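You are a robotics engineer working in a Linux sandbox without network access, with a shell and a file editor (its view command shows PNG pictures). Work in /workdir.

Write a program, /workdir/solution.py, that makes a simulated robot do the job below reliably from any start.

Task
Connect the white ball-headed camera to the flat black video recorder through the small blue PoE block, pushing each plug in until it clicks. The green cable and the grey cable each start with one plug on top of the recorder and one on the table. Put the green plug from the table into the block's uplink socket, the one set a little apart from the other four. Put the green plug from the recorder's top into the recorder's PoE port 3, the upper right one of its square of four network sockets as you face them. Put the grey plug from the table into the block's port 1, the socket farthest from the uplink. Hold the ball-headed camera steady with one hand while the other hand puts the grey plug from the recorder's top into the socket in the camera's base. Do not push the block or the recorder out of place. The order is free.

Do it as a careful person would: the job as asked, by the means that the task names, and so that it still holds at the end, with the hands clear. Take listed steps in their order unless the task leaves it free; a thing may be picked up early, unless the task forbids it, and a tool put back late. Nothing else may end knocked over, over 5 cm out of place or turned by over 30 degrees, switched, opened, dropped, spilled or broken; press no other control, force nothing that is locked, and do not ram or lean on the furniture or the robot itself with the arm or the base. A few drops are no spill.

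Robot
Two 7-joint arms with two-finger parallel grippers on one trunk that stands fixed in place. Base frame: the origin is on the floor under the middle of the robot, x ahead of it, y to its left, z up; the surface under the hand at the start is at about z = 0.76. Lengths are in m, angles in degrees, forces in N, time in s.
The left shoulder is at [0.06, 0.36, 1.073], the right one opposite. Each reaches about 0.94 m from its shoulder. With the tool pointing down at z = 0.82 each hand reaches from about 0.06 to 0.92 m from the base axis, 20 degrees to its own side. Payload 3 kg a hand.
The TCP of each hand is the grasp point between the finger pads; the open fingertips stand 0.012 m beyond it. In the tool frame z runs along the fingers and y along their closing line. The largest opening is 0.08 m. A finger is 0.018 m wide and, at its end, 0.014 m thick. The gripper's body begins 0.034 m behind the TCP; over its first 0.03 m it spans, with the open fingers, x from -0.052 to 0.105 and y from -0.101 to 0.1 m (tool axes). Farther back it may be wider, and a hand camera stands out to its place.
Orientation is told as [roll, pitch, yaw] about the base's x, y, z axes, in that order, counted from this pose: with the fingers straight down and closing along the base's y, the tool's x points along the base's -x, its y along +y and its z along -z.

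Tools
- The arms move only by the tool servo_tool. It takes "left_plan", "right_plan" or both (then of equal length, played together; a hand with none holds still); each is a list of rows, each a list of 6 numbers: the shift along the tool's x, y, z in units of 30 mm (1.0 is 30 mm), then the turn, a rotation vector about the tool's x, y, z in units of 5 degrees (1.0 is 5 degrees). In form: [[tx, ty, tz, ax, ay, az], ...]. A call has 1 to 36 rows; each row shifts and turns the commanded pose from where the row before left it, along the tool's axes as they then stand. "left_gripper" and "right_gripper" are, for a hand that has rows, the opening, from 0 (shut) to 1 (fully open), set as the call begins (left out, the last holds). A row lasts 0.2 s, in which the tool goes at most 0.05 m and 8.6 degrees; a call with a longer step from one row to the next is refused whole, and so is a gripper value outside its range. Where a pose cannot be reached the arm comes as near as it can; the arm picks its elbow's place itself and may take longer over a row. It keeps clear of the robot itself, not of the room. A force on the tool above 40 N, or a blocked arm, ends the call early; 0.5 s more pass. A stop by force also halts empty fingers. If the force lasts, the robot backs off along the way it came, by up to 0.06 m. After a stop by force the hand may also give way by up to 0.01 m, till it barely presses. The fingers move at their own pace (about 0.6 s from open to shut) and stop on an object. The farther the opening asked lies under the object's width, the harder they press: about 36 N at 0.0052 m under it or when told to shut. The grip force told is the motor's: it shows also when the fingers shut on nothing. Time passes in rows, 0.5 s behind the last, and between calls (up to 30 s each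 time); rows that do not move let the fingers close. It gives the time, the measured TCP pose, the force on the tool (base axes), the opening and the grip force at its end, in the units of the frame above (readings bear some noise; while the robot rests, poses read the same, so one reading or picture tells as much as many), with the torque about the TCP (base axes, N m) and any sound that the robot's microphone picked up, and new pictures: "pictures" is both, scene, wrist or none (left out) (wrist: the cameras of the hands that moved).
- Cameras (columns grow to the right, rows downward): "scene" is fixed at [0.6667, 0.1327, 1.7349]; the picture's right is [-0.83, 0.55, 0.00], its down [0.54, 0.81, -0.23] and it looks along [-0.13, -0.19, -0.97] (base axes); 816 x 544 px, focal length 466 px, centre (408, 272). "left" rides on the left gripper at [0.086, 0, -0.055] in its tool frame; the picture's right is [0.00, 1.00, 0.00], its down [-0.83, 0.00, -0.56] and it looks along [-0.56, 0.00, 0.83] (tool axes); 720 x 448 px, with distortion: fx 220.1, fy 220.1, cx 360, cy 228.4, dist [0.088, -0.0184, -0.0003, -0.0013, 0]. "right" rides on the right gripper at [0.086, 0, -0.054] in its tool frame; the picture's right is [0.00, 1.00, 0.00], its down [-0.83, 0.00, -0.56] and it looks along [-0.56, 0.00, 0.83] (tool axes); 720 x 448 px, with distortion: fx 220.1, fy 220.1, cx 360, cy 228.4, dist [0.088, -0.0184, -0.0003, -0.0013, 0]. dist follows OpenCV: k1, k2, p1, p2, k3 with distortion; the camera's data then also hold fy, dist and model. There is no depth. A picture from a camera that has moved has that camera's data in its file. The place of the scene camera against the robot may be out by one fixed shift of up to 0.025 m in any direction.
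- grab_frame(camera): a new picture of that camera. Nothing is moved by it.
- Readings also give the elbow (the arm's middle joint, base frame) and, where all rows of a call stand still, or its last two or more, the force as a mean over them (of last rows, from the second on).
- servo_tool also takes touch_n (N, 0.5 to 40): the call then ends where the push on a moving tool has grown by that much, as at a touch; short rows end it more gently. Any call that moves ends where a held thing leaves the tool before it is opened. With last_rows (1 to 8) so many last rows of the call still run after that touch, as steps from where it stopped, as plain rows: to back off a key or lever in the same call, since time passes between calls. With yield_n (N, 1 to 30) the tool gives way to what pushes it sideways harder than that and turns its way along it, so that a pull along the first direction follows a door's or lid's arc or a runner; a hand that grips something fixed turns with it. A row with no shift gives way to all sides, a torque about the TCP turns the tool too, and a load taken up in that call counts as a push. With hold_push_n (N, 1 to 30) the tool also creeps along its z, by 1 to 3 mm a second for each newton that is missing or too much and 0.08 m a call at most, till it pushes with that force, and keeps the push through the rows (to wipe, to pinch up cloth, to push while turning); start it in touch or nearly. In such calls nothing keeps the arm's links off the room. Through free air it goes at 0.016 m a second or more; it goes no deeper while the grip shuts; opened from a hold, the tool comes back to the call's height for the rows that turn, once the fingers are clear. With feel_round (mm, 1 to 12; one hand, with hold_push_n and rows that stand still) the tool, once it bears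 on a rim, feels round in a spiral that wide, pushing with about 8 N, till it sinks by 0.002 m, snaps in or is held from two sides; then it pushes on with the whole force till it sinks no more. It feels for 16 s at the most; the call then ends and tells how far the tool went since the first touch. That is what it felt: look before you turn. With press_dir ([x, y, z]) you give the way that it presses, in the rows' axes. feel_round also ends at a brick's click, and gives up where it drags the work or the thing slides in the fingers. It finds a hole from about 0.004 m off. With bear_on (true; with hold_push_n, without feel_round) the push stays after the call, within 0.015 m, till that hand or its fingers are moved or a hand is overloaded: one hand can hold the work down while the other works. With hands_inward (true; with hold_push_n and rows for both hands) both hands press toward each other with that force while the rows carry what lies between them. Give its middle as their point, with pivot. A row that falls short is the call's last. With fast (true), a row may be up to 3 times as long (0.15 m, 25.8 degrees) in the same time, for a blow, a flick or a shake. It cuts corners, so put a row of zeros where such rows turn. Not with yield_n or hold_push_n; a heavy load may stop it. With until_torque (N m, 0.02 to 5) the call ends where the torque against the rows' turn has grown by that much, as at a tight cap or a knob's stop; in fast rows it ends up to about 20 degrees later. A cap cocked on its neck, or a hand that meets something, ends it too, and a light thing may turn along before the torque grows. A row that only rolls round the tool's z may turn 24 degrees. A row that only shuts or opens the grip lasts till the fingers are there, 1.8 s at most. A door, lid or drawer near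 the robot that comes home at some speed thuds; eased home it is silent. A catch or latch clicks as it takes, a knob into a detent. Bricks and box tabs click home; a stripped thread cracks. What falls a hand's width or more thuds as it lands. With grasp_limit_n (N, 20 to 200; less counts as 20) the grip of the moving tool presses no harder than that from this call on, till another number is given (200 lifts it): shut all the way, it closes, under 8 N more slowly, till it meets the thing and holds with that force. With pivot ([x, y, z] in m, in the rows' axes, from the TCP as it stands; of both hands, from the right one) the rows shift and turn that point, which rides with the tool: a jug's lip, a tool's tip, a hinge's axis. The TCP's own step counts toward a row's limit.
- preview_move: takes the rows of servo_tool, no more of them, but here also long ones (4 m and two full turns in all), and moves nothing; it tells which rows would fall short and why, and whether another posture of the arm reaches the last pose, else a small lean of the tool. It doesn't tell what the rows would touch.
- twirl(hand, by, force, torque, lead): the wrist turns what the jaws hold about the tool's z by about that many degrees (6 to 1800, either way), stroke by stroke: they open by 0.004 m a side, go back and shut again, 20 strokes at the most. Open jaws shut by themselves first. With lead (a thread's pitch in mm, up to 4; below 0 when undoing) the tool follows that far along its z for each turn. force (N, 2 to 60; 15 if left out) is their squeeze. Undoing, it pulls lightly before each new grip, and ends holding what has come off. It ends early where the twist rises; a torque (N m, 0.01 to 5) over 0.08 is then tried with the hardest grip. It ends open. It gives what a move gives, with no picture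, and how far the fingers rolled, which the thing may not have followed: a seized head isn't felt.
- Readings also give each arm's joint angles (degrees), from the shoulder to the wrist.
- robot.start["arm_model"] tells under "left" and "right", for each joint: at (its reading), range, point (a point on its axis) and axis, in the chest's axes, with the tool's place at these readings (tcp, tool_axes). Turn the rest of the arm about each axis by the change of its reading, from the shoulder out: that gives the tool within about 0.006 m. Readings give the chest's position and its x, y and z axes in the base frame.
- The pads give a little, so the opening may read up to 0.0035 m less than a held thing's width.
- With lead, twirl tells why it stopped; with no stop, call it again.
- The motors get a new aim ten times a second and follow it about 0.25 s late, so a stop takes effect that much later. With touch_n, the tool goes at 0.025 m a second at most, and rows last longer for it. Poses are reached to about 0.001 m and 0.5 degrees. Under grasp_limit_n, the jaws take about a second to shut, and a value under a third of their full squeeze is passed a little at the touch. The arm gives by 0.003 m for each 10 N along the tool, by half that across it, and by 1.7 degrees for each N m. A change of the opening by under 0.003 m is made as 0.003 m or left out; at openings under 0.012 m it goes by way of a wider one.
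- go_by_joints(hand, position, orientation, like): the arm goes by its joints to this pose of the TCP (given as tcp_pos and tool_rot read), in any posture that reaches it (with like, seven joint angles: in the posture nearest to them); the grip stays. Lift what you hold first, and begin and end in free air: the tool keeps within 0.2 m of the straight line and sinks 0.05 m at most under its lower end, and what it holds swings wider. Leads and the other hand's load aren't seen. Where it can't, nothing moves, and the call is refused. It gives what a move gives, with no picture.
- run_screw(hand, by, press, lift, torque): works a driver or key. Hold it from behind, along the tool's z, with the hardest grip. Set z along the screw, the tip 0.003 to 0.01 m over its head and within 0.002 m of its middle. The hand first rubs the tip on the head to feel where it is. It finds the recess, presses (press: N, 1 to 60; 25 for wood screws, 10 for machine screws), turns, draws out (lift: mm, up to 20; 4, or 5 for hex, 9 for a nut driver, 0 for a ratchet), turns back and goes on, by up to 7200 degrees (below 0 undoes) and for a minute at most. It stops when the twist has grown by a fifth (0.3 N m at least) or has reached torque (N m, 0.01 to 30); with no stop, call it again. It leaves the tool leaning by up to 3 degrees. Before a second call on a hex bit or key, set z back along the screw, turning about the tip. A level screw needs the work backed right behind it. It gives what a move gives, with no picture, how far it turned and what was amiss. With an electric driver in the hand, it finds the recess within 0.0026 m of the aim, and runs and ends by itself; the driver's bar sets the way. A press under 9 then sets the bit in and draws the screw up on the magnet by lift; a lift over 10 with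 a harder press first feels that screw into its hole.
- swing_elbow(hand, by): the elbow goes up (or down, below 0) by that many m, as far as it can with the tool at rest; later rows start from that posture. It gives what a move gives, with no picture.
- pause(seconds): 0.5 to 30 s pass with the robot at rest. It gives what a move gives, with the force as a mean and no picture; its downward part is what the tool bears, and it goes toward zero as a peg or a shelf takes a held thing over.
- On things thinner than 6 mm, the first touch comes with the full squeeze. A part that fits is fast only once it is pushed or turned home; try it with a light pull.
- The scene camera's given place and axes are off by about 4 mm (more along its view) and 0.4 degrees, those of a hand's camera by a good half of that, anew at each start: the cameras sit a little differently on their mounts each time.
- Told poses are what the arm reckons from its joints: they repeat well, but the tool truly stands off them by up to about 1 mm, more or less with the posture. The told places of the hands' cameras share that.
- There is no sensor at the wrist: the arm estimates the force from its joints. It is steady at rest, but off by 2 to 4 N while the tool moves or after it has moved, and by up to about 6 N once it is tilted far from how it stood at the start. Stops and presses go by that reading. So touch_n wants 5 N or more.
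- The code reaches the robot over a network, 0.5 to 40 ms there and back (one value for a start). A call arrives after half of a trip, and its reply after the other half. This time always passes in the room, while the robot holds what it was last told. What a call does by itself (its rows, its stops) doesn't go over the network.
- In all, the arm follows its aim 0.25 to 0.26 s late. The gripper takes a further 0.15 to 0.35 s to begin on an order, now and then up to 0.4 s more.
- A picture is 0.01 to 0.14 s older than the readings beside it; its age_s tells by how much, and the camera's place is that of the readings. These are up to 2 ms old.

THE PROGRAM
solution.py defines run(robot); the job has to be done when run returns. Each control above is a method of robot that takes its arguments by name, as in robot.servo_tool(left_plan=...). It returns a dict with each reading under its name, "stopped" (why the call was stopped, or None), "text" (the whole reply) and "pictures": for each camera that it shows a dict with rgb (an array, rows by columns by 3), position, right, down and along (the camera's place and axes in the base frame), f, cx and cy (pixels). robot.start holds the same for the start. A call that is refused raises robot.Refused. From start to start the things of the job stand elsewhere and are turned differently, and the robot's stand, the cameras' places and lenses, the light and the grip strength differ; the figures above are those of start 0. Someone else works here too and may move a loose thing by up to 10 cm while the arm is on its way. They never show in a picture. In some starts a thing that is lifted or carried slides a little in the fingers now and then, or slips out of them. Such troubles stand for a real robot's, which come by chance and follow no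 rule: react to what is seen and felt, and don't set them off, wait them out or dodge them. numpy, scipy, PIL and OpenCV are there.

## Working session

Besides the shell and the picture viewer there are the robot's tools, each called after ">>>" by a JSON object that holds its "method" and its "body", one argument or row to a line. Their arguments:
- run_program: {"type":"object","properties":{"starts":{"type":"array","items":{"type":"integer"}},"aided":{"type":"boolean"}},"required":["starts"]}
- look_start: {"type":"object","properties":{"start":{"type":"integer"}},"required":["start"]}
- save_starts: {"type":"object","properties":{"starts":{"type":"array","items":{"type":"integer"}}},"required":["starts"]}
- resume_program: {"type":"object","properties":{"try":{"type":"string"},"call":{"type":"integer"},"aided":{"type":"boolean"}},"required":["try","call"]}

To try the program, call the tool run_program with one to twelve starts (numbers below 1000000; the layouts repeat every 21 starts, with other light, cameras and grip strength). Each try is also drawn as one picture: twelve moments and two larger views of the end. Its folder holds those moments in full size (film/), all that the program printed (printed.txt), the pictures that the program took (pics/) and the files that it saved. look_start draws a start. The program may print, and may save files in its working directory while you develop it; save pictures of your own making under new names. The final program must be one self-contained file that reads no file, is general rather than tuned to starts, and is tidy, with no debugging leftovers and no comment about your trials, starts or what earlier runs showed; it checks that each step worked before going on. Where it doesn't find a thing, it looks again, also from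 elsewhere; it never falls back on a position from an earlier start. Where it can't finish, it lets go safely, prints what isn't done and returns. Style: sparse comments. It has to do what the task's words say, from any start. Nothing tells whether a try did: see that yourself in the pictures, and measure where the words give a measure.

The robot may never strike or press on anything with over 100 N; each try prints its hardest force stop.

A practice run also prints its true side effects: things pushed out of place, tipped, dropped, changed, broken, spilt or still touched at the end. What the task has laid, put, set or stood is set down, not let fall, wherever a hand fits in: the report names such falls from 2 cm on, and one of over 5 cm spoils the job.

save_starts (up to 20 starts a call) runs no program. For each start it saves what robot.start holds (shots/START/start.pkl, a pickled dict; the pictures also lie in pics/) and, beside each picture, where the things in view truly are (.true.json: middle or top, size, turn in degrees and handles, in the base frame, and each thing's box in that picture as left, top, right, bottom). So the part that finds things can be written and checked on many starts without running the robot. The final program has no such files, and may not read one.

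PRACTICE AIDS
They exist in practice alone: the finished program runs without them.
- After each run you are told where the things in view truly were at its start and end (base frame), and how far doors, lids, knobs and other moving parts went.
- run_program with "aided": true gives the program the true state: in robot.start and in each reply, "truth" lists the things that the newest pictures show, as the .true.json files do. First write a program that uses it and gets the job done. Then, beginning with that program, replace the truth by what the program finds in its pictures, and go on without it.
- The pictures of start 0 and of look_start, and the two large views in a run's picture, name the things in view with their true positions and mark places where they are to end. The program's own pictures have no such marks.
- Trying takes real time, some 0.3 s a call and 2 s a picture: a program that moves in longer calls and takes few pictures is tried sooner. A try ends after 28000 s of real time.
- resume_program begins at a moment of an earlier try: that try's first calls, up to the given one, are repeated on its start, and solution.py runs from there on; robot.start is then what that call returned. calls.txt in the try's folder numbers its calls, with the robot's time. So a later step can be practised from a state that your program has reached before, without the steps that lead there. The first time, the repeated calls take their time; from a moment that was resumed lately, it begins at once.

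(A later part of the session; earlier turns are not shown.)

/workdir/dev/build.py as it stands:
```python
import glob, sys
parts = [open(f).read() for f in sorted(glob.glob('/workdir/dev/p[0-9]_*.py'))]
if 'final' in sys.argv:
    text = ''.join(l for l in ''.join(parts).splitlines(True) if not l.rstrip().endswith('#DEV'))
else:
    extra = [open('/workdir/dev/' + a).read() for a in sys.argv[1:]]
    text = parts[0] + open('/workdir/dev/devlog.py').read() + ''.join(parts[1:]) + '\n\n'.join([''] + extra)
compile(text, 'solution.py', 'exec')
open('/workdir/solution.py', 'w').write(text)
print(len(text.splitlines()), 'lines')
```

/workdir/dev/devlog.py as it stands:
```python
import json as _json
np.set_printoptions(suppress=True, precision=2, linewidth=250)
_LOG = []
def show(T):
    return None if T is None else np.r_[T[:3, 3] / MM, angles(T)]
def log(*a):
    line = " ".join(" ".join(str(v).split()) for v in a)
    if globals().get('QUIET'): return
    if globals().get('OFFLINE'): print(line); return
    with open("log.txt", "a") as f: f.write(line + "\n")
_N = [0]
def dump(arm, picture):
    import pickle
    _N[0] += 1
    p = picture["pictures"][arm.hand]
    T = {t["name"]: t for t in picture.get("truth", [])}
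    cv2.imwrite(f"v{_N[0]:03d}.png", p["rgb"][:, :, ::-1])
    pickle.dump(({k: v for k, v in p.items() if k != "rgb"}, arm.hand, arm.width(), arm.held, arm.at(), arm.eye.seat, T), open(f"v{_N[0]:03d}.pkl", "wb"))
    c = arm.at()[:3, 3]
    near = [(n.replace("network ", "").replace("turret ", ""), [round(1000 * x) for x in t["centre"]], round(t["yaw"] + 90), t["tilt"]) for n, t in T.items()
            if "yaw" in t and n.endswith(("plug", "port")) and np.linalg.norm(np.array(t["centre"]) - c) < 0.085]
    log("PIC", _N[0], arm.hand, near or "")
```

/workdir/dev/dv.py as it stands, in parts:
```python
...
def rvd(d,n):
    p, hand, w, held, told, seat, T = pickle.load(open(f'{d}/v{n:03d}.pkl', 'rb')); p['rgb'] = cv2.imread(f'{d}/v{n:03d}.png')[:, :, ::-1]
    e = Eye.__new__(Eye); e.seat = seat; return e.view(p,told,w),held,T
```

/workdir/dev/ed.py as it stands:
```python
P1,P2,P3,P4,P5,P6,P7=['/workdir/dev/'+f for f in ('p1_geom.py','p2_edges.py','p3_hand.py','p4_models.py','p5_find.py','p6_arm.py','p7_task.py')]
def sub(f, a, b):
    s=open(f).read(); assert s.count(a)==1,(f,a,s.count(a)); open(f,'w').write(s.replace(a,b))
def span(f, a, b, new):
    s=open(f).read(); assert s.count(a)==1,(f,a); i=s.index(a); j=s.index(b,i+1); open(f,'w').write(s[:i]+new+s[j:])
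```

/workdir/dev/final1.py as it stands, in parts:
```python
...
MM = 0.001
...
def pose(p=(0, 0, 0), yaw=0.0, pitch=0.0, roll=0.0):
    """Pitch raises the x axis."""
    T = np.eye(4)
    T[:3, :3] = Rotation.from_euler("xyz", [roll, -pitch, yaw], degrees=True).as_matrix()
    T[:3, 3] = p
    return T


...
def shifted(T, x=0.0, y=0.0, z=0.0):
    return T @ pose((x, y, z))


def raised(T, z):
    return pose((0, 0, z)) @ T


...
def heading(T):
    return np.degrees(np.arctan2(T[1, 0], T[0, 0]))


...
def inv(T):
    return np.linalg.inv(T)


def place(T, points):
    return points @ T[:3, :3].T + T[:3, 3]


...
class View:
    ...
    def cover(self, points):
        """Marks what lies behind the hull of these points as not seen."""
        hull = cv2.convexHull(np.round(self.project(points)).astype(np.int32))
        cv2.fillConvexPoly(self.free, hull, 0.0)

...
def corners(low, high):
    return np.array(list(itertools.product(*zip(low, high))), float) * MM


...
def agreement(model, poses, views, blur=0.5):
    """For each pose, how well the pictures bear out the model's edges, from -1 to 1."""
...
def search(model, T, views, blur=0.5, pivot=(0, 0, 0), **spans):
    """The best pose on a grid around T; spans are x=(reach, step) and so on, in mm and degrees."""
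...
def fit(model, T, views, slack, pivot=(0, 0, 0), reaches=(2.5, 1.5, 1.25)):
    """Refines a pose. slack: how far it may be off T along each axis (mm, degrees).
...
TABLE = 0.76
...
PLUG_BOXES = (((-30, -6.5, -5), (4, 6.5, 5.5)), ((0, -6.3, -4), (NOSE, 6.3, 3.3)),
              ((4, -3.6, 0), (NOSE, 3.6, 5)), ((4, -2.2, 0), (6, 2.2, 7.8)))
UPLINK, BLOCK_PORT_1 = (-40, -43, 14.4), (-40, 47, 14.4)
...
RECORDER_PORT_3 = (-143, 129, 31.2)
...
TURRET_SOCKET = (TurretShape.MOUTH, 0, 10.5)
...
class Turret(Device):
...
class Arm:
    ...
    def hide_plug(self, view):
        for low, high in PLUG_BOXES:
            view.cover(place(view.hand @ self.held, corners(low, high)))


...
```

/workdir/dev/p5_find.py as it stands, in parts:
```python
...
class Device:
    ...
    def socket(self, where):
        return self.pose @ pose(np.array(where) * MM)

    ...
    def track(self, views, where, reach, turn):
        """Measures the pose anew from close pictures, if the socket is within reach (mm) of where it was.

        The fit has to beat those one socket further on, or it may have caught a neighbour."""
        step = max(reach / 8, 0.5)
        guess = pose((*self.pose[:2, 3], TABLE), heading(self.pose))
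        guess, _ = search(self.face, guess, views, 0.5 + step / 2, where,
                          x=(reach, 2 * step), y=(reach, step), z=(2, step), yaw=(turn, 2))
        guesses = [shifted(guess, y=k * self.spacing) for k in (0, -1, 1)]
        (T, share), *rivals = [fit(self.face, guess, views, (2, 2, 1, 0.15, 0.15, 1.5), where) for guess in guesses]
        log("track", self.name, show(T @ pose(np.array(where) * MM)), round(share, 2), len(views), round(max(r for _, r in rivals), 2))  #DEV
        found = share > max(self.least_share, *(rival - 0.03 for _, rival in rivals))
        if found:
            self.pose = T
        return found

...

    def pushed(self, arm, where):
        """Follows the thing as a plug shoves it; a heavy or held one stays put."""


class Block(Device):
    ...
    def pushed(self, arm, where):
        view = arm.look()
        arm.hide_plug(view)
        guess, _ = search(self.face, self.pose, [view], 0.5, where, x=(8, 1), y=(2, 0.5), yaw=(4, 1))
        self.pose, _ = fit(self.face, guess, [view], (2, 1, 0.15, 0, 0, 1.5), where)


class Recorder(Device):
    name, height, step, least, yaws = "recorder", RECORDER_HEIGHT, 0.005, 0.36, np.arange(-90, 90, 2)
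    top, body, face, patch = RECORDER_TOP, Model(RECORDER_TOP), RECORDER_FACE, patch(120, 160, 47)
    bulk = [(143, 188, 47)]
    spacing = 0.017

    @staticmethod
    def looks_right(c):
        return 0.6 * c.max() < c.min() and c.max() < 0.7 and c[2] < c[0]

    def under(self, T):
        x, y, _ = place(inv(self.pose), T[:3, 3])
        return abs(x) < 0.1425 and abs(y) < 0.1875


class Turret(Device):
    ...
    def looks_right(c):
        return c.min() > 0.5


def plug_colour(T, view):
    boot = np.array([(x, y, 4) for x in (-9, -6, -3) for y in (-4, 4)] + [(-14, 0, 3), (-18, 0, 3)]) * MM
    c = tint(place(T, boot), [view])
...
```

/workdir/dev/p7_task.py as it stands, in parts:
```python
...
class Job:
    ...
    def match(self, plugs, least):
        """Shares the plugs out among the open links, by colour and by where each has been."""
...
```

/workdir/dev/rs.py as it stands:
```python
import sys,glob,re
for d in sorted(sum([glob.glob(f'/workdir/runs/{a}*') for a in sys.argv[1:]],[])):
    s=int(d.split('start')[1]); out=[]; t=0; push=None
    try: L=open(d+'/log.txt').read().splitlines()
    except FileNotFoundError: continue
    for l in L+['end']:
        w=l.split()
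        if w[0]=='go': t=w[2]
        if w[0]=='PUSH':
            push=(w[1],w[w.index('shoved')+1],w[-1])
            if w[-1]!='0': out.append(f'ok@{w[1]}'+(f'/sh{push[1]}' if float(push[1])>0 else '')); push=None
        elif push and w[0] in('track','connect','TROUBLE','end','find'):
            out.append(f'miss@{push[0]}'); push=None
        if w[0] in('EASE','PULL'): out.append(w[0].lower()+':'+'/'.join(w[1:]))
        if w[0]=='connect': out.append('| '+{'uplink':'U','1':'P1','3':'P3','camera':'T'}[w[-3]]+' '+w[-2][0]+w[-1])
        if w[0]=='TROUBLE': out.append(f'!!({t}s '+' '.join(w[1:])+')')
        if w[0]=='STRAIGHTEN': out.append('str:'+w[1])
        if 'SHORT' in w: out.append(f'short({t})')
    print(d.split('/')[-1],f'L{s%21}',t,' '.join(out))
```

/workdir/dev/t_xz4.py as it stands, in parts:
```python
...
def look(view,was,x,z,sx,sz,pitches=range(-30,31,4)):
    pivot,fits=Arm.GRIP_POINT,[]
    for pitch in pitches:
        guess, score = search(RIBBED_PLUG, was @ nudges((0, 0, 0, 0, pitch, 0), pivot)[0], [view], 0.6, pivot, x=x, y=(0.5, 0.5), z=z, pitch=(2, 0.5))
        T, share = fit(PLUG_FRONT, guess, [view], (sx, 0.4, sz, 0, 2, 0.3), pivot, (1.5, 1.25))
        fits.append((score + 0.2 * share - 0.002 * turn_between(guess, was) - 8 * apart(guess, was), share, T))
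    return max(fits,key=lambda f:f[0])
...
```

```bash
cd /workdir && python3 dev/rs.py 043; awk '/connect the green plug from the recorder/{f=1} f' runs/043_start22/log.txt | cut -c1-200 | head -150
```

```text
043_start138 L12 245.4 | U l29 ok@14/sh1.7 | P1 l25 ok@14 | P3 r14 ok@14 | T r20 ok@15
043_start211 L1 237.0 | U l14 ok@14 | P1 l14 ok@15/sh0.7 | P3 r14 ok@14 | T r20 ok@14
043_start22 L1 383.1 | U l14 ok@14/sh0.8 | P1 l14 miss@4 ok@14 | P3 r14 miss@18 !!(169.1s the plug slipped out of the fingers) | T r20 miss@4 ok@14 | P3 r14 !!(307.0s the plug sits badly in the fingers) | P3 r14 ok@14
043_start43 L1 235.9 | U l14 ok@14/sh1.2 | P1 l14 ok@14/sh2.4 | P3 r14 ok@14 | T r20 ok@15
connect the green plug from the recorder in its port 3 right 14
go left 133.3 [ 450. 420. 1000. 0. -0. 0.] err [0.2 1. 0.1] 0.2 F [-1.2 0.4 -2.5] 0.0797 0.0    
go right 136.4 [ 731.87 -328.12 872.06 33.65 0. -0. ] err [ 0.43 0.02 -0.16] 0.3 F [-3.3 0.3 -0.9] 0.048 0.1    
PIC 27 right [('first green plug', [691, -356, 813], 35, 95)]
pick [ 691.7 -355.62 811.98 35.51 0. -0. ] 0.87 green
room 0 14 -0.0
go right 139.4 [ 685.89 -359.77 839.3 35.51 14. -0. ] err [ 0.21 0.67 -0.4 ] 0.2 F [-1.3 -0.3 0.1] 0.0279 0.0    
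grasp 14
go right 141.3 [ 685.89 -359.77 822.3 35.51 14. -0. ] err [-0.39 -0.03 -0.2 ] 0.3 F [-1.9 -0.6 -0.9] 0.0279 0.0    
go right 143.1 [ 685.89 -359.81 822.34 35.53 14.03 -0.03] err [-0.39 0.01 0.26] 0.3 F [-2.3 -0.2 -1.4] 0.0124 40.2    
PIC 28 right [('first green plug', [691, -356, 813], 35, 95)]
held [-0.02 -0.08 0.35 -0. 4.64 0. ] nose [-0.09 -0.08 2.17] 0.77 1.0
grip 4 -5.3 4.2 -2.4 28.0
go right 146.4 [ 566.12 -332.34 839.34 34.96 9.26 0.21] err [-0.12 0.14 -0.04] 0.0 F [-2. -1.5 -0.2] 0.0124 40.0    
go right 147.9 [ 586.97 -348.28 839.34 34.96 9.26 0.21] err [0.13 0.18 0.36] 0.1 F [-2.7 0.1 1.3] 0.0124 39.5    
PIC 29 right [('first green plug', [592, -345, 829], 35, 90), ('third poe port', [625, -294, 791], 35, 90)]
held [-0. 0.01 0. 0.02 0.06 -0. ] nose [-0. 0.02 0.03] 0.78 1.0
go right 150.4 [ 558.41 -307.26 839.34 34.94 9.2 0.21] err [-0.31 -0.04 0.06] 0.0 F [-1.8 -1.5 -0.5] 0.0124 40.4    
PIC 30 right [('first green plug', [563, -304, 829], 35, 90), ('third poe port', [625, -294, 791], 35, 90)]
held [ 0. 0.03 -0. 0. 0.01 -0. ] nose [ 0. 0.03 -0. ] 0.78 1.0
track recorder [ 617.93 -299.18 790.88 35.05 -0.01 0.07] 0.83 2 0.56
grip 4 -5.2 4.2 -2.4 27.3
go right 153.0 [ 584.28 -322.74 801.54 35.11 9.18 0.28] err [-0.38 -0.06 0.06] 0.3 F [-0.7 0.6 1.3] 0.0124 40.4    
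PIC 31 right [('first green plug', [589, -319, 791], 35, 90), ('third poe port', [625, -294, 791], 35, 90)]
held [ 0.01 0.04 0. 0.03 0.06 -0. ] nose [0.01 0.05 0.03] 0.8 1.0
track recorder [ 617.45 -299.64 791.37 35.07 0.02 0.07] 0.85 3 0.6
centre [ 0.11 -0.13] 0.62
grip 4 -5.1 4.2 -2.4 27.6
go right 154.6 [ 591.13 -318. 802.59 35.11 9.16 0.28] err [-0.53 0.2 0.01] 0.2 F [-3. 0.8 -0.5] 0.0124 40.4    
go right 156.3 [ 596.86 -313.98 800.89 35.11 9.16 0.28] err [-0.66 -1.12 -0.69] 0.3 F [-9. -4.6 -4.1] 0.0124 39.7    
PUSH 4 nose [ 2.78 -0.51 -1.97] reached 2.8 lag 1.2 shoved 0.0 F [-10.01 1.4 -4.1 ] 0
go right 157.9 [ 600.13 -311.68 800.89 35.11 9.16 0.28] err [-1.43 -1.92 -0.09] 0.3 F [-5.8 -3.4 -3.2] 0.0124 40.4    
PUSH 8 nose [ 5.69 -0.72 -1.37] reached 5.7 lag 2.3 shoved 0.0 F [-6.7 0.55 -3.2 ] 0
go right 159.6 [ 605.04 -308.23 800.89 35.11 9.16 0.28] err [-0.34 -0.47 0.71] 0.3 F [-1.2 -0.4 0.1] 0.0124 39.9    
PUSH 14 nose [13.48 -0.13 -0.42] reached 13.5 lag 0.5 shoved 0.0 F [-1.21 0.36 0.1 ] 0
go right 160.8 [ 605.86 -307.66 800.89 35.11 9.16 0.28] err [ 0.04 -0.24 0.21] 0.3 F [-4. -2.4 -0.6] 0.0124 39.9    
PUSH 15 nose [14.94 -0.17 -0.87] reached 14.9 lag 0.1 shoved 0.0 F [-4.65 0.33 -0.6 ] 0
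go right 161.9 [ 606.68 -307.08 800.9 35.11 9.16 0.28] err [-0.38 -0.12 0.3 ] 0.3 F [-6.7 -1. 1. ] 0.0124 40.0    
PUSH 16 nose [15.67 0.17 -0.77] reached 15.7 lag 0.3 shoved 0.0 F [-6.06 3.03 1. ] 0
go right 163.1 [ 607.5 -306.51 800.9 35.11 9.16 0.28] err [-0.1 -0.19 0.5 ] 0.3 F [-4.2 0.4 -0.8] 0.0124 39.5    
PUSH 17 nose [16.85 -0.05 -0.57] reached 16.9 lag 0.1 shoved 0.0 F [-3.21 2.74 -0.8 ] 0
go right 164.2 [ 608.32 -305.93 800.9 35.11 9.16 0.28] err [-0.02 0.23 0.7 ] 0.3 F [-3.6 -1.9 2.4] 0.0124 40.1    
PUSH 18 nose [18.17 0.25 -0.37] reached 18.2 lag -0.2 shoved 0.0 F [-4.04 0.52 2.4 ] 0
go right 166.2 [ 608.35 -305.95 800.89 35.12 9.12 0.3 ] err [-0.85 0.05 0.41] 0.3 F [-2.2 0.1 0.7] 0.0183 0.1    
go right 167.4 [ 604.47 -308.64 797.42 35.06 10.02 0.08] err [0.03 0.34 0.38] 0.2 F [-2.2 -0.2 -1.6] 0.0183 0.1    
go right 169.1 [ 604.51 -308.64 797.38 35.02 10.02 0.12] err [-0.01 0.34 0.42] 0.2 F [-2.2 -0.2 -1.7] 0.0 27.5    
TROUBLE the plug slipped out of the fingers
go left 170.2 [ 450. 420. 1000. 0. -0. 0.] err [0.3 0.5 0. ] 0.2 F [-1. 1.1 -1.8] 0.0797 0.0    
go right 171.8 [ 604.51 -308.64 797.38 35.02 10.02 0.12] err [-0.01 0.34 0.42] 0.2 F [-2.2 -0.2 -1.7] 0.0239 0.1    
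go right 173.3 [ 604.51 -308.64 847.38 35.02 10.02 0.12] err [-0.31 0.24 -0.08] 0.2 F [-2.7 0.4 -1.1] 0.0239 0.1    
go right 176.5 [ 450. -420. 1000. 0. -0. 0.] err [ 0.1 -0.4 0.4] 0.4 F [-1.4 0.8 -1.6] 0.0239 0.0    
go left 179.8 [ 620. 210. 1000. 0. -8. 0.] err [-0.3 -0.2 -0.1] 0.3 F [-0.7 0. -0.5] 0.0797 0.1    
go right 184.0 [ 620. -210. 1000. 0. -8. 0.] err [ 0.1 -0.4 0.1] 0.2 F [-3.8 3.8 0.8] 0.08 0.2    
PIC 32 left 
PIC 33 right 
find PoE block [874.76 199.99 760.8 -2.08 -0. 0. ] 0.9
find recorder [ 815.29 -316.71 760.53 32.13 0. -0. ] 0.55
find camera [592.43 -21.52 760.85 174.43 -0. 0. ] 0.76
plug green [825.34 158.11 764.96 1.7 -0. 0. ] 0.82
plug grey [828.21 247.67 764.98 -5.04 -0. -0. ] 0.83
plug green [ 602.5 -311.37 765.02 47.63 -0. -0. ] 0.81
plug grey [ 661.32 -219.16 811.94 1.49 -0. -0. ] 0.91
connect the grey plug from the recorder in the camera right 20
go left 193.8 [ 450. 420. 1000. 0. -0. 0.] err [0. 0.4 0. ] 0.2 F [ 1.4 0.3 -2.3] 0.0797 0.2    
go right 196.5 [ 711.3 -217.86 871.94 1.49 -0. -0. ] err [ 0. -0.04 0.36] 0.3 F [-3.6 0.1 -1.4] 0.048 0.1    
PIC 34 right [('first grey plug', [662, -219, 812], 2, 92)]
pick [ 661.55 -219.01 811.63 2.27 -0. 0. ] 0.91 grey
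room 0 20 -0.0
go right 199.7 [ 653.5 -219.33 839.49 2.27 20. 0. ] err [ 0. 0.33 -0.09] 0.2 F [-3.2 -0.6 -0.1] 0.0279 0.0    
grasp 20
go right 201.6 [ 653.5 -219.33 822.49 2.27 20. 0. ] err [ 0.2 -0.27 0.11] 0.3 F [-3.1 -1.7 -0.7] 0.0279 0.1    
go right 203.3 [ 653.49 -219.3 822.47 2.31 20.04 -0.03] err [ 0.21 -0.3 0.13] 0.3 F [-3. -1.7 -0.6] 0.0124 40.0    
PIC 35 right [('third poe port', [638, -276, 791], 32, 90), ('first grey plug', [662, -219, 812], 2, 92)]
held [ 0. -0. 0.07 -0.02 2.64 0. ] nose [-0.02 -0.01 1.1 ] 0.71 1.0
go right 205.3 [ 653.49 -219.3 822.47 2.31 20.04 -0.03] err [ 0.21 -0.3 0.23] 0.3 F [-3.1 -1.7 -0.6] 0.0285 0.0    
grasp 23
go right 206.3 [ 653.09 -219.34 822.7 2.27 23. 0. ] err [ 0.21 0.54 -0.3 ] 0.3 F [-4. -1.6 -0.1] 0.0285 0.2    
go right 208.0 [ 653.07 -219.32 822.74 2.32 23.04 -0.04] err [-0.07 0.22 -0.04] 0.2 F [-2.7 -1.8 0.1] 0.0124 40.3    
PIC 36 right [('third poe port', [638, -276, 791], 32, 90), ('first grey plug', [662, -219, 812], 2, 92)]
held [-0.01 -0.07 0.39 -0.02 2.61 0. ] nose [-0.03 -0.08 1.41] 0.64 1.0
grip 15 -5.6 4.6 -3.3 6.8
go right 217.3 [715.18 -33.56 819.21 174.37 20.59 0.1 ] err [-0.18 0.06 0.29] 0.1 F [-2.5 1.1 -0.8] 0.0124 40.2    
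go left 220.1 [556.7 203.79 930. -5.57 20. -15. ] err [-0.3 0.11 -0.2 ] 0.3 F [ 1.3 2.4 -2.7] 0.0797 0.1    
go left 222.8 [566.82 -0.29 876.34 -5.57 20. -15. ] err [-0.62 0.39 -0.34] 0.2 F [ 0.1 0. -3.1] 0.0797 0.0    
PIC 37 left 
hold [593.32 -21.21 760.32 174.42 -0. 0. ] 1.0 20
go left 224.0 [575.31 -7.22 853.11 -5.58 20. -15. ] err [-0.31 0.12 -0.01] 0.2 F [-1.7 -0.1 -3.7] 0.0797 0.1    
go left 226.8 [587.45 -18.81 816.8 -5.58 20. -15. ] err [-0.25 0.01 1. ] 0.2 F [0.4 1.3 0.8] 0.0797 0.1    
go left 228.6 [587.42 -18.79 816.83 -5.56 20.04 -14.97] err [-0.22 -0.01 0.77] 0.3 F [1. 0. 1.2] 0.0704 40.3    
go right 230.1 [710.54 -7.61 818.67 174.36 20.59 0.1 ] err [-0.34 0.11 0.73] 0.2 F [-1.8 2.7 -0.5] 0.0124 40.1    
PIC 38 right [('first grey plug', [702, -7, 808], 174, 90), ('camera port', [648, -27, 771], 175, 90)]
held [-0. -0.3 -0.02 -0.09 0.04 0. ] nose [-0. -0.33 -0. ] 0.67 0.93
go right 232.5 [705.64 -57.66 818.7 174.45 20.54 0.1 ] err [-0.24 0.06 0.3 ] 0.2 F [-2.2 1.7 -0.1] 0.0124 40.2    
PIC 39 right [('first grey plug', [698, -57, 808], 174, 90), ('camera port', [648, -27, 771], 174, 90)]
held [-0. -0.11 -0.02 -0.04 0.05 0. ] nose [-0. -0.13 0. ] 0.67 0.93
track camera [656.49 -27.45 770.75 174.71 -0.07 -0.02] 0.71 2 0.17
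grip 15 -5.5 4.6 -3.3 6.3
go right 234.9 [698.78 -31.83 781.71 174.79 20.42 0.08] err [-0.38 -0.17 0.29] 0.3 F [-3.6 1.3 -0.7] 0.0124 39.8    
PIC 40 right [('first grey plug', [691, -31, 771], 174, 89), ('camera port', [648, -27, 771], 174, 90)]
held [-0. 0.16 0.05 0.02 0.27 -0. ] nose [-0. 0.17 0.16] 0.74 1.0
track camera [655.06 -27.43 772.74 174.59 0.01 0.02] 0.44 3 0.15
centre [-0.04 0.85] 0.38
grip 15 -5.2 4.6 -3.3 8.3
go right 236.6 [688.36 -30.88 784.32 174.63 20.23 0.11] err [ 0.24 0.28 -0.12] 0.3 F [-3. 1.3 0.1] 0.0124 40.1    
go right 238.4 [681.39 -30.22 782.62 174.63 20.23 0.11] err [ 2.81 -1.48 1.08] 0.3 F [2.3 1.4 0.2] 0.0124 40.0    
PUSH 4 nose [ 1.02 1.17 -0.24] reached 1.0 lag 3.0 shoved 0.0 F [-2.16 -1.61 0.2 ] 0
go right 240.3 [697.32 -31.73 784.32 174.63 20.23 0.11] err [-0.62 0.33 0.18] 0.2 F [-1.3 1.2 -1.4] 0.0124 40.0    
go right 242.2 [709.63 -7.77 820.61 174.63 20.23 0.11] err [-0.63 -0.53 0.29] 0.1 F [-1.9 0.5 0.1] 0.0124 39.6    
PIC 41 right [('first grey plug', [701, -7, 810], 174, 89), ('camera port', [648, -27, 771], 174, 90)]
held [-0. 0.06 -0.07 0.01 -0.27 0. ] nose [-0. 0.06 -0.18] 0.7 1.0
go right 244.7 [704.98 -57.49 820.66 174.63 20.5 0.11] err [-0.08 0.09 0.64] 0.4 F [-2. 1.4 -0.4] 0.0124 40.5    
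PIC 42 right [('first grey plug', [697, -57, 810], 174, 90), ('camera port', [648, -28, 771], 173, 90)]
held [-0. -0.06 0.01 -0.02 0.04 0. ] nose [-0. -0.07 0.02] 0.64 0.87
track camera [654.71 -28.01 772.72 173.58 -0.05 0.05] 0.53 2 0.17
grip 15 -5.5 4.6 -3.3 8.3
go right 247.0 [696.92 -33.05 783.68 173.63 20.41 0.15] err [-0.12 0.05 0.42] 0.1 F [-2.9 1.6 0.8] 0.0124 40.1    
PIC 43 right [('first grey plug', [689, -32, 773], 173, 89), ('camera port', [648, -28, 771], 173, 90)]
held [-0. 0.11 0.04 0.01 0.19 -0. ] nose [-0. 0.12 0.12] 0.73 1.0
track camera [656.78 -28.32 770.99 173.37 -0.14 -0.01] 0.68 3 0.19
centre [0. 0.02] 0.5
grip 15 -5.3 4.6 -3.3 6.6
go right 248.5 [689.99 -32.37 782.98 173.43 20.13 0.09] err [-0.09 -0.03 0.92] 0.2 F [-3.4 0.5 0.6] 0.0124 40.2    
go right 250.3 [683.04 -31.56 781.26 173.43 20.13 0.09] err [-0.04 0.06 0.34] 0.2 F [-1.2 -1.5 0.2] 0.0124 40.4    
PUSH 4 nose [ 4.08 -0.13 -0.47] reached 4.1 lag -0.1 shoved 0.0 F [1.02 1.63 0.2 ] 0
go right 251.8 [679.07 -31.1 781.25 173.43 20.13 0.09] err [ 0.03 -0.1 -0.15] 0.3 F [-2.9 0.5 -0.8] 0.0124 40.1    
PUSH 8 nose [ 7.99 -0.03 -0.96] reached 8.0 lag 0.0 shoved 0.0 F [ 2.94 -0.16 -0.79] 0
go right 253.6 [673.11 -30.41 781.24 173.43 20.13 0.09] err [ 0.09 -0.39 -0.44] 0.3 F [-1. -0.7 -1.3] 0.0124 39.9  snap  
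PUSH 14 nose [13.9 0.29 -1.24] reached 13.9 lag 0.1 shoved 0.0 F [ 0.92 0.81 -1.3 ] 1
go left 255.3 [587.42 -18.79 816.83 -5.56 20.04 -14.97] err [-0.22 -0.41 0.67] 0.3 F [ 0.6 -0.8 -1.3] 0.0797 0.0    
go left 256.8 [569.15 -1.44 871.29 -5.56 20.04 -14.97] err [ 0.15 0.04 -0.09] 0.2 F [ 0.9 0.7 -3.6] 0.08 0.1    
go left 259.2 [539.35 222.02 929.93 -5.56 20.04 -14.97] err [0.15 0.08 0.07] 0.3 F [ 0.8 1.4 -5.2] 0.08 0.0    
go left 261.7 [ 450. 420. 1000. 0. -0. 0.] err [0.3 0.1 0.3] 0.2 F [ 0.5 -0.8 -2.1] 0.08 0.2    
go right 263.4 [673.08 -30.42 781.27 173.47 20.12 0.08] err [ 0.12 -0.38 -0.37] 0.3 F [-2. -0.1 -0.7] 0.0245 0.1    
go right 265.0 [673.08 -30.42 831.27 173.47 20.12 0.08] err [-0.08 -0.58 -0.37] 0.3 F [-1.1 0.1 -1.7] 0.0245 0.0    
go right 274.3 [ 450. -420. 1000. 0. -0. 0.] err [-0.2 -0.2 -0.1] 0.1 F [-3. 2.1 0.3] 0.0245 0.1    
go left 277.6 [ 620. 210. 1000. 0. -8. 0.] err [ 0.2 0.3 -0.1] 0.1 F [ 0.3 1.4 -2.9] 0.08 0.1    
go right 281.9 [ 620. -210. 1000. 0. -8. 0.] err [-0.2 -0.1 -0.5] 0.2 F [-2.1 0.1 0.1] 0.08 0.0    
PIC 44 left 
PIC 45 right 
find PoE block [874.97 199.97 760.46 -1.96 -0. 0. ] 0.9
find recorder [ 817.04 -316.06 760.18 31.61 0. 0. ] 0.56
find camera [592.29 -21.74 760.7 173.03 -0. 0. ] 0.74
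plug grey [828.45 248.05 764.96 -4.48 -0. -0. ] 0.85
plug green [ 610.76 -291.94 765.01 39.42 0. -0. ] 0.86
plug green [825.14 154.96 764.98 -4.45 -0. 0. ] 0.79
plug grey [ 667.78 -172.42 765.04 72.97 0. -0. ] 0.71
connect the green plug from the recorder in its port 3 right 14
go left 291.3 [ 450. 420. 1000. 0. -0. 0.] err [0.6 0.5 0.5] 0.2 F [ 1.8 0.1 -1.8] 0.08 0.0    
go right 295.2 [ 649.39 -260.19 834.18 39.42 0. -0. ] err [ 0.31 -0.71 0.12] 0.2 F [0.1 0.1 0.5] 0.048 0.0    
PIC 46 right [('first green plug', [611, -291, 769], 37, 99), ('third poe port', [638, -276, 791], 32, 90)]
```

View /workdir/runs/043_start22/film.png

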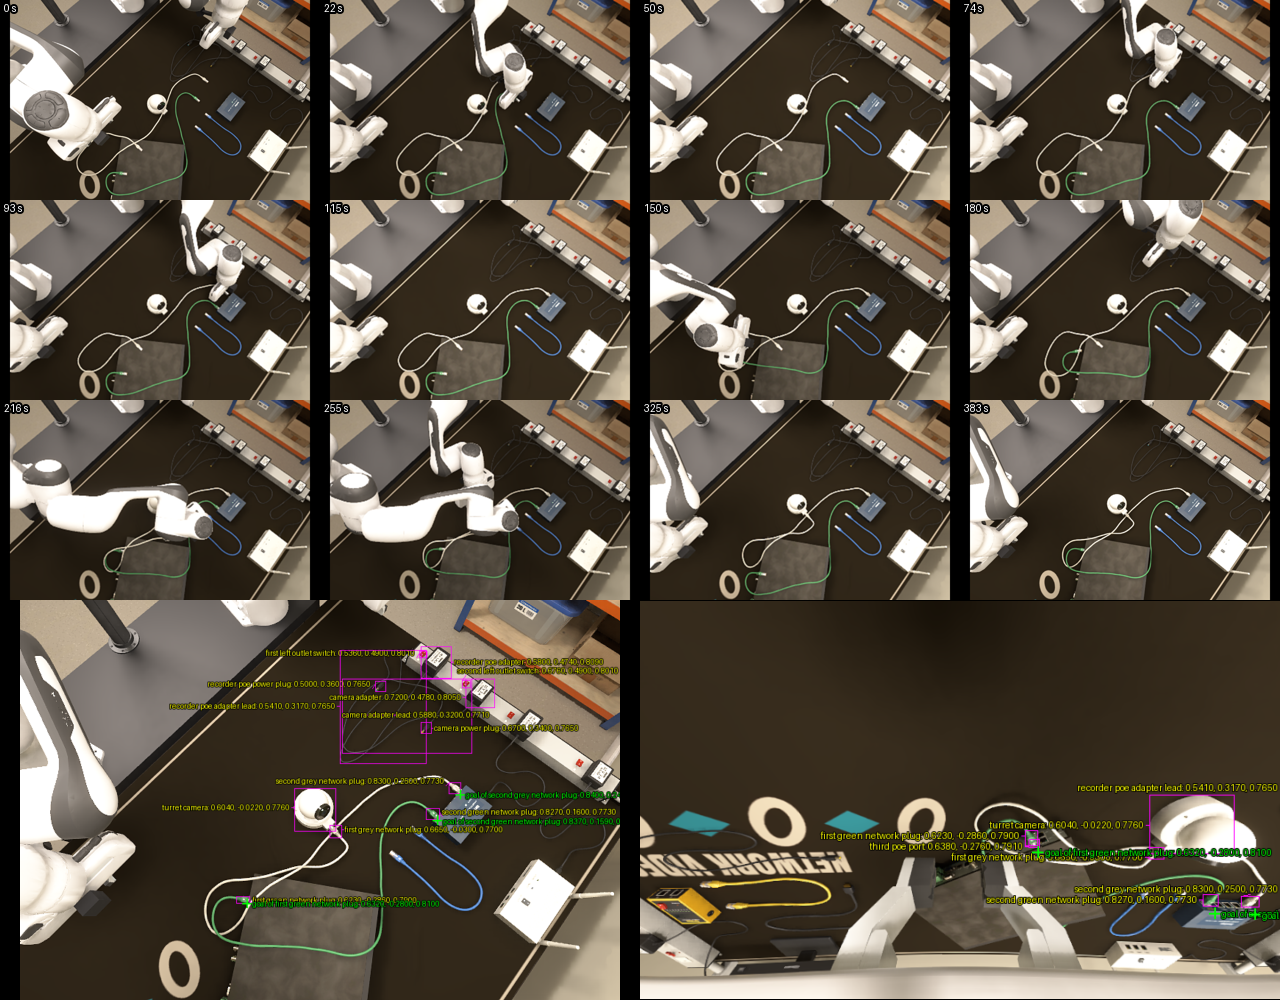

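```bash
cd /workdir; cat > dev/t_tk.py <<'EOF'
import glob,re,sys,numpy as np,collections
np.set_printoptions(precision=2,suppress=True,linewidth=200)
R=collections.defaultdict(list)
for d in sorted(glob.glob('/workdir/runs/0*')):
    if int(d.split('/')[-1][:3])<26: continue
    try: L=open(d+'/log.txt').read().splitlines()
    except: continue
    for i,l in enumerate(L):
        if l.startswith('track'):
            m=re.match(r'track (.*) \[(.*)\] (\S+) (\S+) (\S+)',l); v=[float(x) for x in m.group(2).split()]
            R[m.group(1),m.group(4)].append((v[2],float(m.group(3)),d.split('/')[-1],i))
for k,r in R.items():
    z=np.array([x[0] for x in r]); s=np.array([x[1] for x in r]); print(k,len(r),np.percentile(z,[0,2,10,50,90,98,100]),np.percentile(s,[0,2,10,50]))
    print('   ',[x for x in r if abs(x[0]-np.median(z))>1.2])
EOF
python3 dev/t_tk.py; cat dev/t_tr.py | head -40
```

```text
exec(open('/workdir/dev/dv.py').read())
from multiprocessing import Pool
import os
OUT=[]
def job(a):
    d,name,ns,sock=a
    global log
    R=[rvd(d,n) for n in ns]; vs=[r[0] for r in R]
    for v,held,T in R:
        for low,high in PLUG_BOXES: v.cover(place(v.hand@held,corners(low,high)))
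    dev={'PoE block':Block,'recorder':Recorder,'camera':Turret}[name[0]]()
    where=name[1]; S=pose(np.array(sock[:3])*MM,sock[3]); P=S@pose(-np.array(where)*MM)
    res=[]
    globals()['log']=lambda *a:0
    for dx,dy,yaw in ((0,0,0),(0,20,0),(0,-20,0),(0,30,0),(0,-30,0),(0,40,0),(0,-40,0),(0,10,0),(35,0,0),(-35,10,0),(20,50,0),(0,-60,0)):
        dev.pose=P@nudges((dx,dy,0,0,0,yaw),where)[0]
        ok=dev.track(vs,where,14,8); res.append(0 if not ok else 1 if apart(dev.socket(where),S)<0.002 else 2)
    return d.split('/')[-1],name,res
jobs=[]
for f in sorted(glob.glob('/workdir/runs/02[89]*/log.txt')):
    pics=[]
    for l in open(f):
        if l.startswith('connect'): w=UPLINK if 'uplink' in l else BLOCK_PORT_1 if 'port 1' in l else RECORDER_PORT_3 if 'port 3' in l else TURRET_SOCKET
        if l.startswith('PIC'): pics.append(int(l.split()[1]))
        m=re.match(r'track (.*?) \[(.*?)\] \S+ 2',l)
        if m: jobs.append((os.path.dirname(f),(m.group(1),w),pics[-2:],[float(x) for x in m.group(2).split()]))
with Pool(os.cpu_count()) as p: R=p.map(job,jobs)
for nm in sorted(set(r[1] for r in R)):
    A=np.array([r[2] for r in R if r[1]==nm]); print(nm,len(A),'\n rejected',(A==0).sum(0),'\n right',(A==1).sum(0),'\n wrong',(A==2).sum(0))Traceback (most recent call last):
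  File "/workdir/dev/t_tk.py", line 10, in <module>
    m=re.match(r'track (.*) \[(.*)\] (\S+) (\S+) (\S+)',l); v=[float(x) for x in m.group(2).split()]
                                                                                 ^^^^^^^
AttributeError: 'NoneType' object has no attribute 'group'
```

```bash
cd /workdir && sed -i 's/(\\S+) (\\S+) (\\S+)/(\\S+) (\\S+)/' dev/t_tk.py && python3 dev/t_tk.py
```

```text
('PoE block', '2') 175 [772.18 772.89 773.16 773.81 774.34 774.68 775.42] [0.73 0.75 0.8  0.89]
    [(772.44, 0.86, '035_start120', 126), (775.42, 1.0, '038_start129', 31), (772.18, 0.92, '040_start141', 33), (772.49, 0.79, '040_start141', 88)]
('PoE block', '3') 153 [772.41 773.18 773.39 773.92 774.58 774.92 775.16] [0.75 0.77 0.81 0.88]
    [(775.14, 0.87, '027_start79', 201), (775.13, 0.99, '038_start129', 36), (775.16, 0.84, '038_start129', 101), (772.46, 0.92, '040_start141', 38), (772.41, 0.8, '040_start141', 93)]
('recorder', '2') 90 [790.44 790.62 790.83 791.26 791.67 792.24 793.37] [0.67 0.69 0.8  0.92]
    [(793.37, 0.91, '027_start75', 1009)]
('recorder', '3') 81 [790.7  790.87 791.02 791.45 791.93 792.34 793.38] [0.68 0.72 0.81 0.93]
    [(793.38, 0.93, '027_start75', 1014)]
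('camera', '2') 104 [769.59 770.1  770.32 770.91 771.66 772.68 773.88] [0.49 0.53 0.64 0.79]
    [(772.83, 0.59, '027_start85', 236), (769.59, 0.8, '039_start127', 224), (773.88, 0.6, '042_start211', 292), (772.72, 0.53, '043_start22', 249)]
('camera', '3') 83 [770.1  770.29 770.69 771.14 771.92 772.3  772.74] [0.44 0.57 0.66 0.76]
    [(772.34, 0.86, '026_start12', 232), (772.74, 0.44, '043_start22', 236)]
```

```bash
cd /workdir && cat > dev/t_tk2.py <<'EOF'
exec(open('/workdir/dev/dv.py').read()); QUIET=True
from multiprocessing import Pool
import os
def job(a):
    d,ns,prior,three=a
    R=[rvd(d,n) for n in ns]; views=[r[0] for r in R]
    for v,held,T in R:
        for low,high in PLUG_BOXES: v.cover(place(v.hand@held,corners(low,high)))
    tr=[T['turret camera network port']['centre'] for v,h,T in R if 'turret camera network port' in T]
    where=TURRET_SOCKET; face=Turret.face; reach,turn=(2,0) if three else (14,8); step=max(reach/8,0.5)
    level=pose((*prior[:2,3],TABLE),heading(prior)); out=[]
    for z,zs in ((0,(2,step)),(-1.5,(0,1)),(0,(0,1)),(1.5,(0,1))):
        g,_=search(face,raised(level,z*MM),views,0.5+step/2,where,x=(reach,2*step),y=(reach,step),z=zs,yaw=(turn,2))
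        T,share=fit(face,g,views,(2,2,1,0.15,0.15,1.5),where)
        S=T@pose(np.array(where)*MM)
        e=place(inv(S),np.array(tr[0]))/MM-[9,0,0] if tr else np.full(3,np.nan)
        out.append(np.r_[e,S[2,3]/MM,share,agreement(face,T[None],views,0.5)[0]])
    return d.split('/')[-1],ns[-1],three,np.array(out)
jobs=[]
for f in sorted(glob.glob('/workdir/runs/0[234]*/log.txt')):
    if int(f.split('/')[-2][:3])<26: continue
    pics=[]; prior=None
    for l in open(f):
        if l.startswith('PIC'): pics.append(int(l.split()[1]))
        m=re.match(r'hold \[(.*?)\]',l)
        if m: v=[float(x) for x in m.group(1).split()]; prior=pose(np.array(v[:3])*MM,v[3])
        m=re.match(r'track camera \[(.*?)\] \S+ (\d)',l)
        if m and prior is not None:
            k=int(m.group(2)); jobs.append((os.path.dirname(f),pics[-k:],prior,k==3))
            v=[float(x) for x in m.group(1).split()]; prior=pose(np.array(v[:3])*MM,v[3])@pose(-np.array(TURRET_SOCKET)*MM)
with Pool(2) as p: R=p.map(job,jobs)
pickle.dump(R,open('/tmp/tk2.pkl','wb'))
for name,key in (('now',lambda o:0),('share',lambda o:1+o[1:,4].argmax()),('agree',lambda o:1+o[1:,5].argmax()),('both',lambda o:1+(o[1:,4]+o[1:,5]).argmax()),('level',lambda o:2)):
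  for three in (0,1):
    E=np.array([o[key(o)] for _,_,t,o in R if t==three]); print(name,three,len(E),'mean',np.nanmean(E,0),'std',np.nanstd(E,0),'z range',E[:,3].min().round(1),E[:,3].max().round(1),'min share',E[:,4].min().round(2))
for d,n,t,o in R:
    if np.ptp(o[:,3])>1.3: print(d,n,t,o[:,3],o[:,4],o[:,5])
EOF
time python3 dev/t_tk2.py
```

```text
now 0 104 mean [  0.14   0.04   0.04 770.98   0.77   0.66] std [0.82 0.51 0.54 0.54 0.1  0.08] z range 769.6 773.2 min share 0.48
now 1 83 mean [  0.48   0.1   -0.16 771.19   0.75   0.6 ] std [0.73 0.46 0.47 0.47 0.08 0.07] z range 770.1 772.7 min share 0.44
share 0 104 mean [ -0.03   0.04   0.19 770.83   0.79   0.66] std [0.72 0.48 0.47 0.47 0.09 0.08] z range 769.7 772.7 min share 0.54
share 1 83 mean [  0.28   0.1   -0.02 771.05   0.76   0.59] std [0.68 0.46 0.45 0.45 0.08 0.07] z range 769.7 772.3 min share 0.57
agree 0 104 mean [  0.13   0.03   0.03 770.99   0.78   0.66] std [0.85 0.51 0.57 0.57 0.1  0.08] z range 769.7 773.6 min share 0.49
agree 1 83 mean [  0.52   0.1   -0.16 771.18   0.75   0.6 ] std [0.71 0.46 0.42 0.42 0.08 0.07] z range 770.1 772.3 min share 0.56
both 0 104 mean [  0.07   0.03   0.13 770.89   0.79   0.66] std [0.71 0.51 0.46 0.46 0.09 0.08] z range 769.7 772.7 min share 0.54
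both 1 83 mean [  0.41   0.1   -0.09 771.12   0.76   0.6 ] std [0.69 0.46 0.42 0.42 0.08 0.07] z range 770.1 772.3 min share 0.57
level 0 104 mean [ -0.01   0.04   0.15 770.87   0.77   0.66] std [0.77 0.51 0.5  0.49 0.1  0.08] z range 769.6 772.9 min share 0.48
level 1 83 mean [  0.31   0.1   -0.04 771.07   0.75   0.59] std [0.69 0.46 0.4  0.4  0.08 0.07] z range 770.1 772.2 min share 0.57
027_start85 42 False [772.78 769.71 772.67 772.42] [0.59 0.41 0.57 0.4 ] [0.49 0.35 0.49 0.47]
035_start120 57 True [771.96 770.54 770.83 771.96] [0.72 0.83 0.82 0.72] [0.55 0.51 0.52 0.55]
036_start127 48 False [770.23 770.18 770.23 772.93] [0.8  0.8  0.8  0.54] [0.66 0.66 0.66 0.51]
042_start211 47 False [770.6  766.33 770.48 772.93] [0.69 0.33 0.75 0.65] [0.5  0.32 0.5  0.54]
042_start211 53 False [773.16 770.92 772.85 772.98] [0.56 0.75 0.48 0.5 ] [0.51 0.53 0.5  0.51]
043_start22 39 False [770.72 769.85 770.62 773.63] [0.69 0.57 0.71 0.64] [0.51 0.48 0.51 0.53]
043_start22 40 True [772.73 770.8  770.92 772.73] [0.44 0.65 0.67 0.44] [0.42 0.46 0.46 0.42]
043_start22 42 False [772.28 770.58 770.71 770.77] [0.5  0.68 0.69 0.69] [0.51 0.53 0.53 0.53]
real	0m26.264s
user	0m46.950s
sys	0m2.677s
```

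```bash
cd /workdir && python3 - <<'EOF'
exec(open('/workdir/dev/ed.py').read())
span(P5,'''        step = max(reach / 8, 0.5)''','''        if found:
            self.pose = T
        return found''','''        step, slack, fits = max(reach / 8, 0.5), (2, 2, 1, 0.15, 0.15, 1.5), []
        for z in (-1.5, 0, 1.5):
            guess = pose((*self.pose[:2, 3], TABLE + z * MM), heading(self.pose))
            guess, _ = search(self.face, guess, views, 0.5 + step / 2, where,
                              x=(reach, 2 * step), y=(reach, step), yaw=(turn, 2))
            fits.append(fit(self.face, guess, views, slack, where))
        T, share = max(fits, key=lambda found: found[1] + agreement(self.face, found[0][None], views)[0])
        rival = max(fit(self.face, shifted(T, y=k * self.spacing), views, slack, where)[1] for k in (-1, 1))
        log("track", self.name, show(T @ pose(np.array(where) * MM)), round(share, 2), len(views), round(rival, 2))  #DEV
        found = share > max(self.least_share, rival - 0.03)
''')
span(P5,'''    def pushed(self, arm, where):
        view = arm.look()''','''class Recorder(Device):''','''
''')
sub(P5,'''        """Follows the thing as a plug shoves it; a heavy or held one stays put."""
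''','''        """Follows the thing as a plug shoves it."""
        view = arm.look()
        arm.hide_plug(view)
        guess, _ = search(self.face, self.pose, [view], 0.5, where, x=(8, 1), y=(2, 0.5), yaw=(4, 1))
        self.pose, share = fit(self.face, guess, [view], (2, 1, 0.15, 0, 0, 1.5), where)
''')
sub(P5,'''self.pose, share = fit(self.face, guess, [view], (2, 1, 0.15, 0, 0, 1.5), where)
''','''self.pose, _ = fit(self.face, guess, [view], (2, 1, 0.15, 0, 0, 1.5), where)
        log("follow", show(self.socket(where)), round(_, 2))  #DEV
''')
sub(P5,'''        return c.min() > 0.5
''','''        return c.min() > 0.5

    def pushed(self, arm, where):
        """The other hand keeps it in place."""
''')
EOF
sed -n '/    def track/,/^def plug_colour/p' dev/p5_find.py
cat > dev/t_tk3.py <<'EOF'
exec(open('/workdir/dev/dv.py').read()); QUIET=True
from multiprocessing import Pool
import os
def job(a):
    d,name,where,ns,prior,three,old=a
    R=[rvd(d,n) for n in ns]; views=[r[0] for r in R]
    for v,held,T in R:
        for low,high in PLUG_BOXES: v.cover(place(v.hand@held,corners(low,high)))
    dev={'PoE block':Block,'recorder':Recorder,'camera':Turret}[name](); dev.pose=prior
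    ok=dev.track(views,where,*((2,0) if three else (14,8)))
    return d.split('/')[-1],ns[-1],name,three,ok,place(inv(old),dev.socket(where)[:3,3])/MM
jobs=[]
for f in sorted(glob.glob('/workdir/runs/0[234]*/log.txt')):
    if int(f.split('/')[-2][:3])<28: continue
    pics=[]; prior={}
    for l in open(f):
        if l.startswith('connect'): w=UPLINK if 'uplink' in l else BLOCK_PORT_1 if 'port 1' in l else RECORDER_PORT_3 if 'port 3' in l else TURRET_SOCKET
        if l.startswith('PIC'): pics.append(int(l.split()[1]))
        m=re.match(r'find (.*?) \[(.*?)\]',l) or re.match(r'(hold) \[(.*?)\]',l)
        if m: v=[float(x) for x in m.group(2).split()]; prior[m.group(1).replace('hold','camera')]=pose(np.array(v[:3])*MM,v[3])
        m=re.match(r'track (.*?) \[(.*?)\] \S+ (\d)',l)
        if m:
            v=[float(x) for x in m.group(2).split()]; S=pose(np.array(v[:3])*MM,v[3]); k=int(m.group(3))
            if m.group(1) in prior: jobs.append((os.path.dirname(f),m.group(1),w,pics[-k:],prior[m.group(1)],k==3,S))
            prior[m.group(1)]=S@pose(-np.array(w)*MM)
with Pool(2) as p: R=p.map(job,jobs)
for nm in sorted(set(r[2] for r in R)):
  for three in (0,1):
    A=np.array([r[5] for r in R if r[2]==nm and r[3]==three and r[4]]); print(nm,three,len(A),A.mean(0),A.std(0))
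for r in R:
    if not r[4] or abs(r[5][1:]).max()>0.7 or abs(r[5][0])>1.5: print(r)
EOF
time python3 dev/t_tk3.py
```

```text
    def track(self, views, where, reach, turn):
        """Measures the pose anew from close pictures, if the socket is within reach (mm) of where it was.

        The fit has to beat those one socket further on, or it may have caught a neighbour."""
        step, slack, fits = max(reach / 8, 0.5), (2, 2, 1, 0.15, 0.15, 1.5), []
        for z in (-1.5, 0, 1.5):
            guess = pose((*self.pose[:2, 3], TABLE + z * MM), heading(self.pose))
            guess, _ = search(self.face, guess, views, 0.5 + step / 2, where,
                              x=(reach, 2 * step), y=(reach, step), yaw=(turn, 2))
            fits.append(fit(self.face, guess, views, slack, where))
        T, share = max(fits, key=lambda found: found[1] + agreement(self.face, found[0][None], views)[0])
        rival = max(fit(self.face, shifted(T, y=k * self.spacing), views, slack, where)[1] for k in (-1, 1))
        log("track", self.name, show(T @ pose(np.array(where) * MM)), round(share, 2), len(views), round(rival, 2))  #DEV
        found = share > max(self.least_share, rival - 0.03)
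        if found:
            self.pose = T
        return found

    def centre(self, view, where):
        """Corrects the socket's place across the line of sight from the picture that also shows the plug."""
        T, share = fit(MOUTH, self.socket(where), [view], (0, 0.6, 0.6, 0, 0, 0), reaches=(1.75, 1.25))
        log("centre", show(inv(self.socket(where)) @ T)[1:3], round(share, 2))  #DEV
        if share > 0.5:
            self.pose = T @ pose(-np.array(where) * MM)

    def pushed(self, arm, where):
        """Follows the thing as a plug shoves it."""
        view = arm.look()
        arm.hide_plug(view)
        guess, _ = search(self.face, self.pose, [view], 0.5, where, x=(8, 1), y=(2, 0.5), yaw=(4, 1))
        self.pose, _ = fit(self.face, guess, [view], (2, 1, 0.15, 0, 0, 1.5), where)
        log("follow", show(self.socket(where)), round(_, 2))  #DEV


class Block(Device):
    name, height, step, least, yaws = "PoE block", 0.03, 0.003, 0.5, np.arange(-90, 90, 4)
    top, body, face, patch = BLOCK_TOP, Model(BLOCK_TOP), BLOCK_FACE, patch(30, 50, 30)
    bulk = [(40, 63, 30)]
    press, wedge_depth = 0.7, 8

    @staticmethod
    def looks_right(c):
        return c[2] > 1.08 * c[0]


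class Recorder(Device):
    name, height, step, least, yaws = "recorder", RECORDER_HEIGHT, 0.005, 0.36, np.arange(-90, 90, 2)
    top, body, face, patch = RECORDER_TOP, Model(RECORDER_TOP), RECORDER_FACE, patch(120, 160, 47)
    bulk = [(143, 188, 47)]
    spacing = 0.017

    @staticmethod
    def looks_right(c):
        return 0.6 * c.max() < c.min() and c.max() < 0.7 and c[2] < c[0]

    def under(self, T):
        x, y, _ = place(inv(self.pose), T[:3, 3])
        return abs(x) < 0.1425 and abs(y) < 0.1875


class Turret(Device):
    name, height, step, least, yaws, turns = "camera", 0.015, 0.003, 0.6, [0], range(0, 360, 12)
    top, body, face, patch = ring((0, 0, 0), TurretShape.BASE, EZ), TurretBody(), TurretFront(), patch(20, 20, 40)
    bulk = [(38, 34, 90), (62, 48, 23)]
    least_lean, best_lean, least_share = 15, 20, 0.3

    @staticmethod
    def looks_right(c):
        return c.min() > 0.5

    def pushed(self, arm, where):
        """The other hand keeps it in place."""


def plug_colour(T, view):
PoE block 0 132 [-0.12 -0.01  0.06] [0.32 0.1  0.16]
PoE block 1 119 [-0.01  0.    0.01] [0.09 0.02 0.04]
camera 0 86 [ 0.05  0.   -0.12] [0.34 0.03 0.38]
camera 1 66 [ 0.07  0.   -0.08] [0.34 0.06 0.26]
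recorder 0 72 [-0.   -0.01  0.  ] [0.21 0.05 0.15]
recorder 1 64 [-0.01 -0.    0.01] [0.1  0.02 0.07]
('035_start120', 57, 'camera', True, np.True_, array([ 1.87,  0.35, -1.12]))
('039_start127', 6, 'PoE block', False, np.True_, array([-1.62, -0.51,  0.75]))
('042_start211', 53, 'camera', False, np.True_, array([-1.76, -0.06, -2.96]))
('043_start22', 40, 'camera', True, np.True_, array([-1.68, -0.13, -1.82]))
('043_start22', 42, 'camera', False, np.True_, array([-1.7 ,  0.02, -1.95]))
real	0m54.635s
user	1m40.328s
sys	0m6.739s
```

```bash
cd /workdir && cat > dev/x11.py <<'EOF'
_home = Job.push_home
def _missed(self, arm, link, y, z):
    link.n = getattr(link, 'n', 0) + 1
    if link.device is self.recorder and link.n == 1:
        y, z = (1.5, 0) if int(self.rig.reading['t'] * 10) % 2 else (0, 1.5)
        log("FAKE", y, z)
    return _home(self, arm, link, y, z)
Job.push_home = _missed
_init = Job.__init__
def _only(self, robot):
    _init(self, robot)
    self.links = [self.links[2], self.links[3]]
Job.__init__ = _only
EOF
python3 dev/build.py x11.py
```

```text
1318 lines
```

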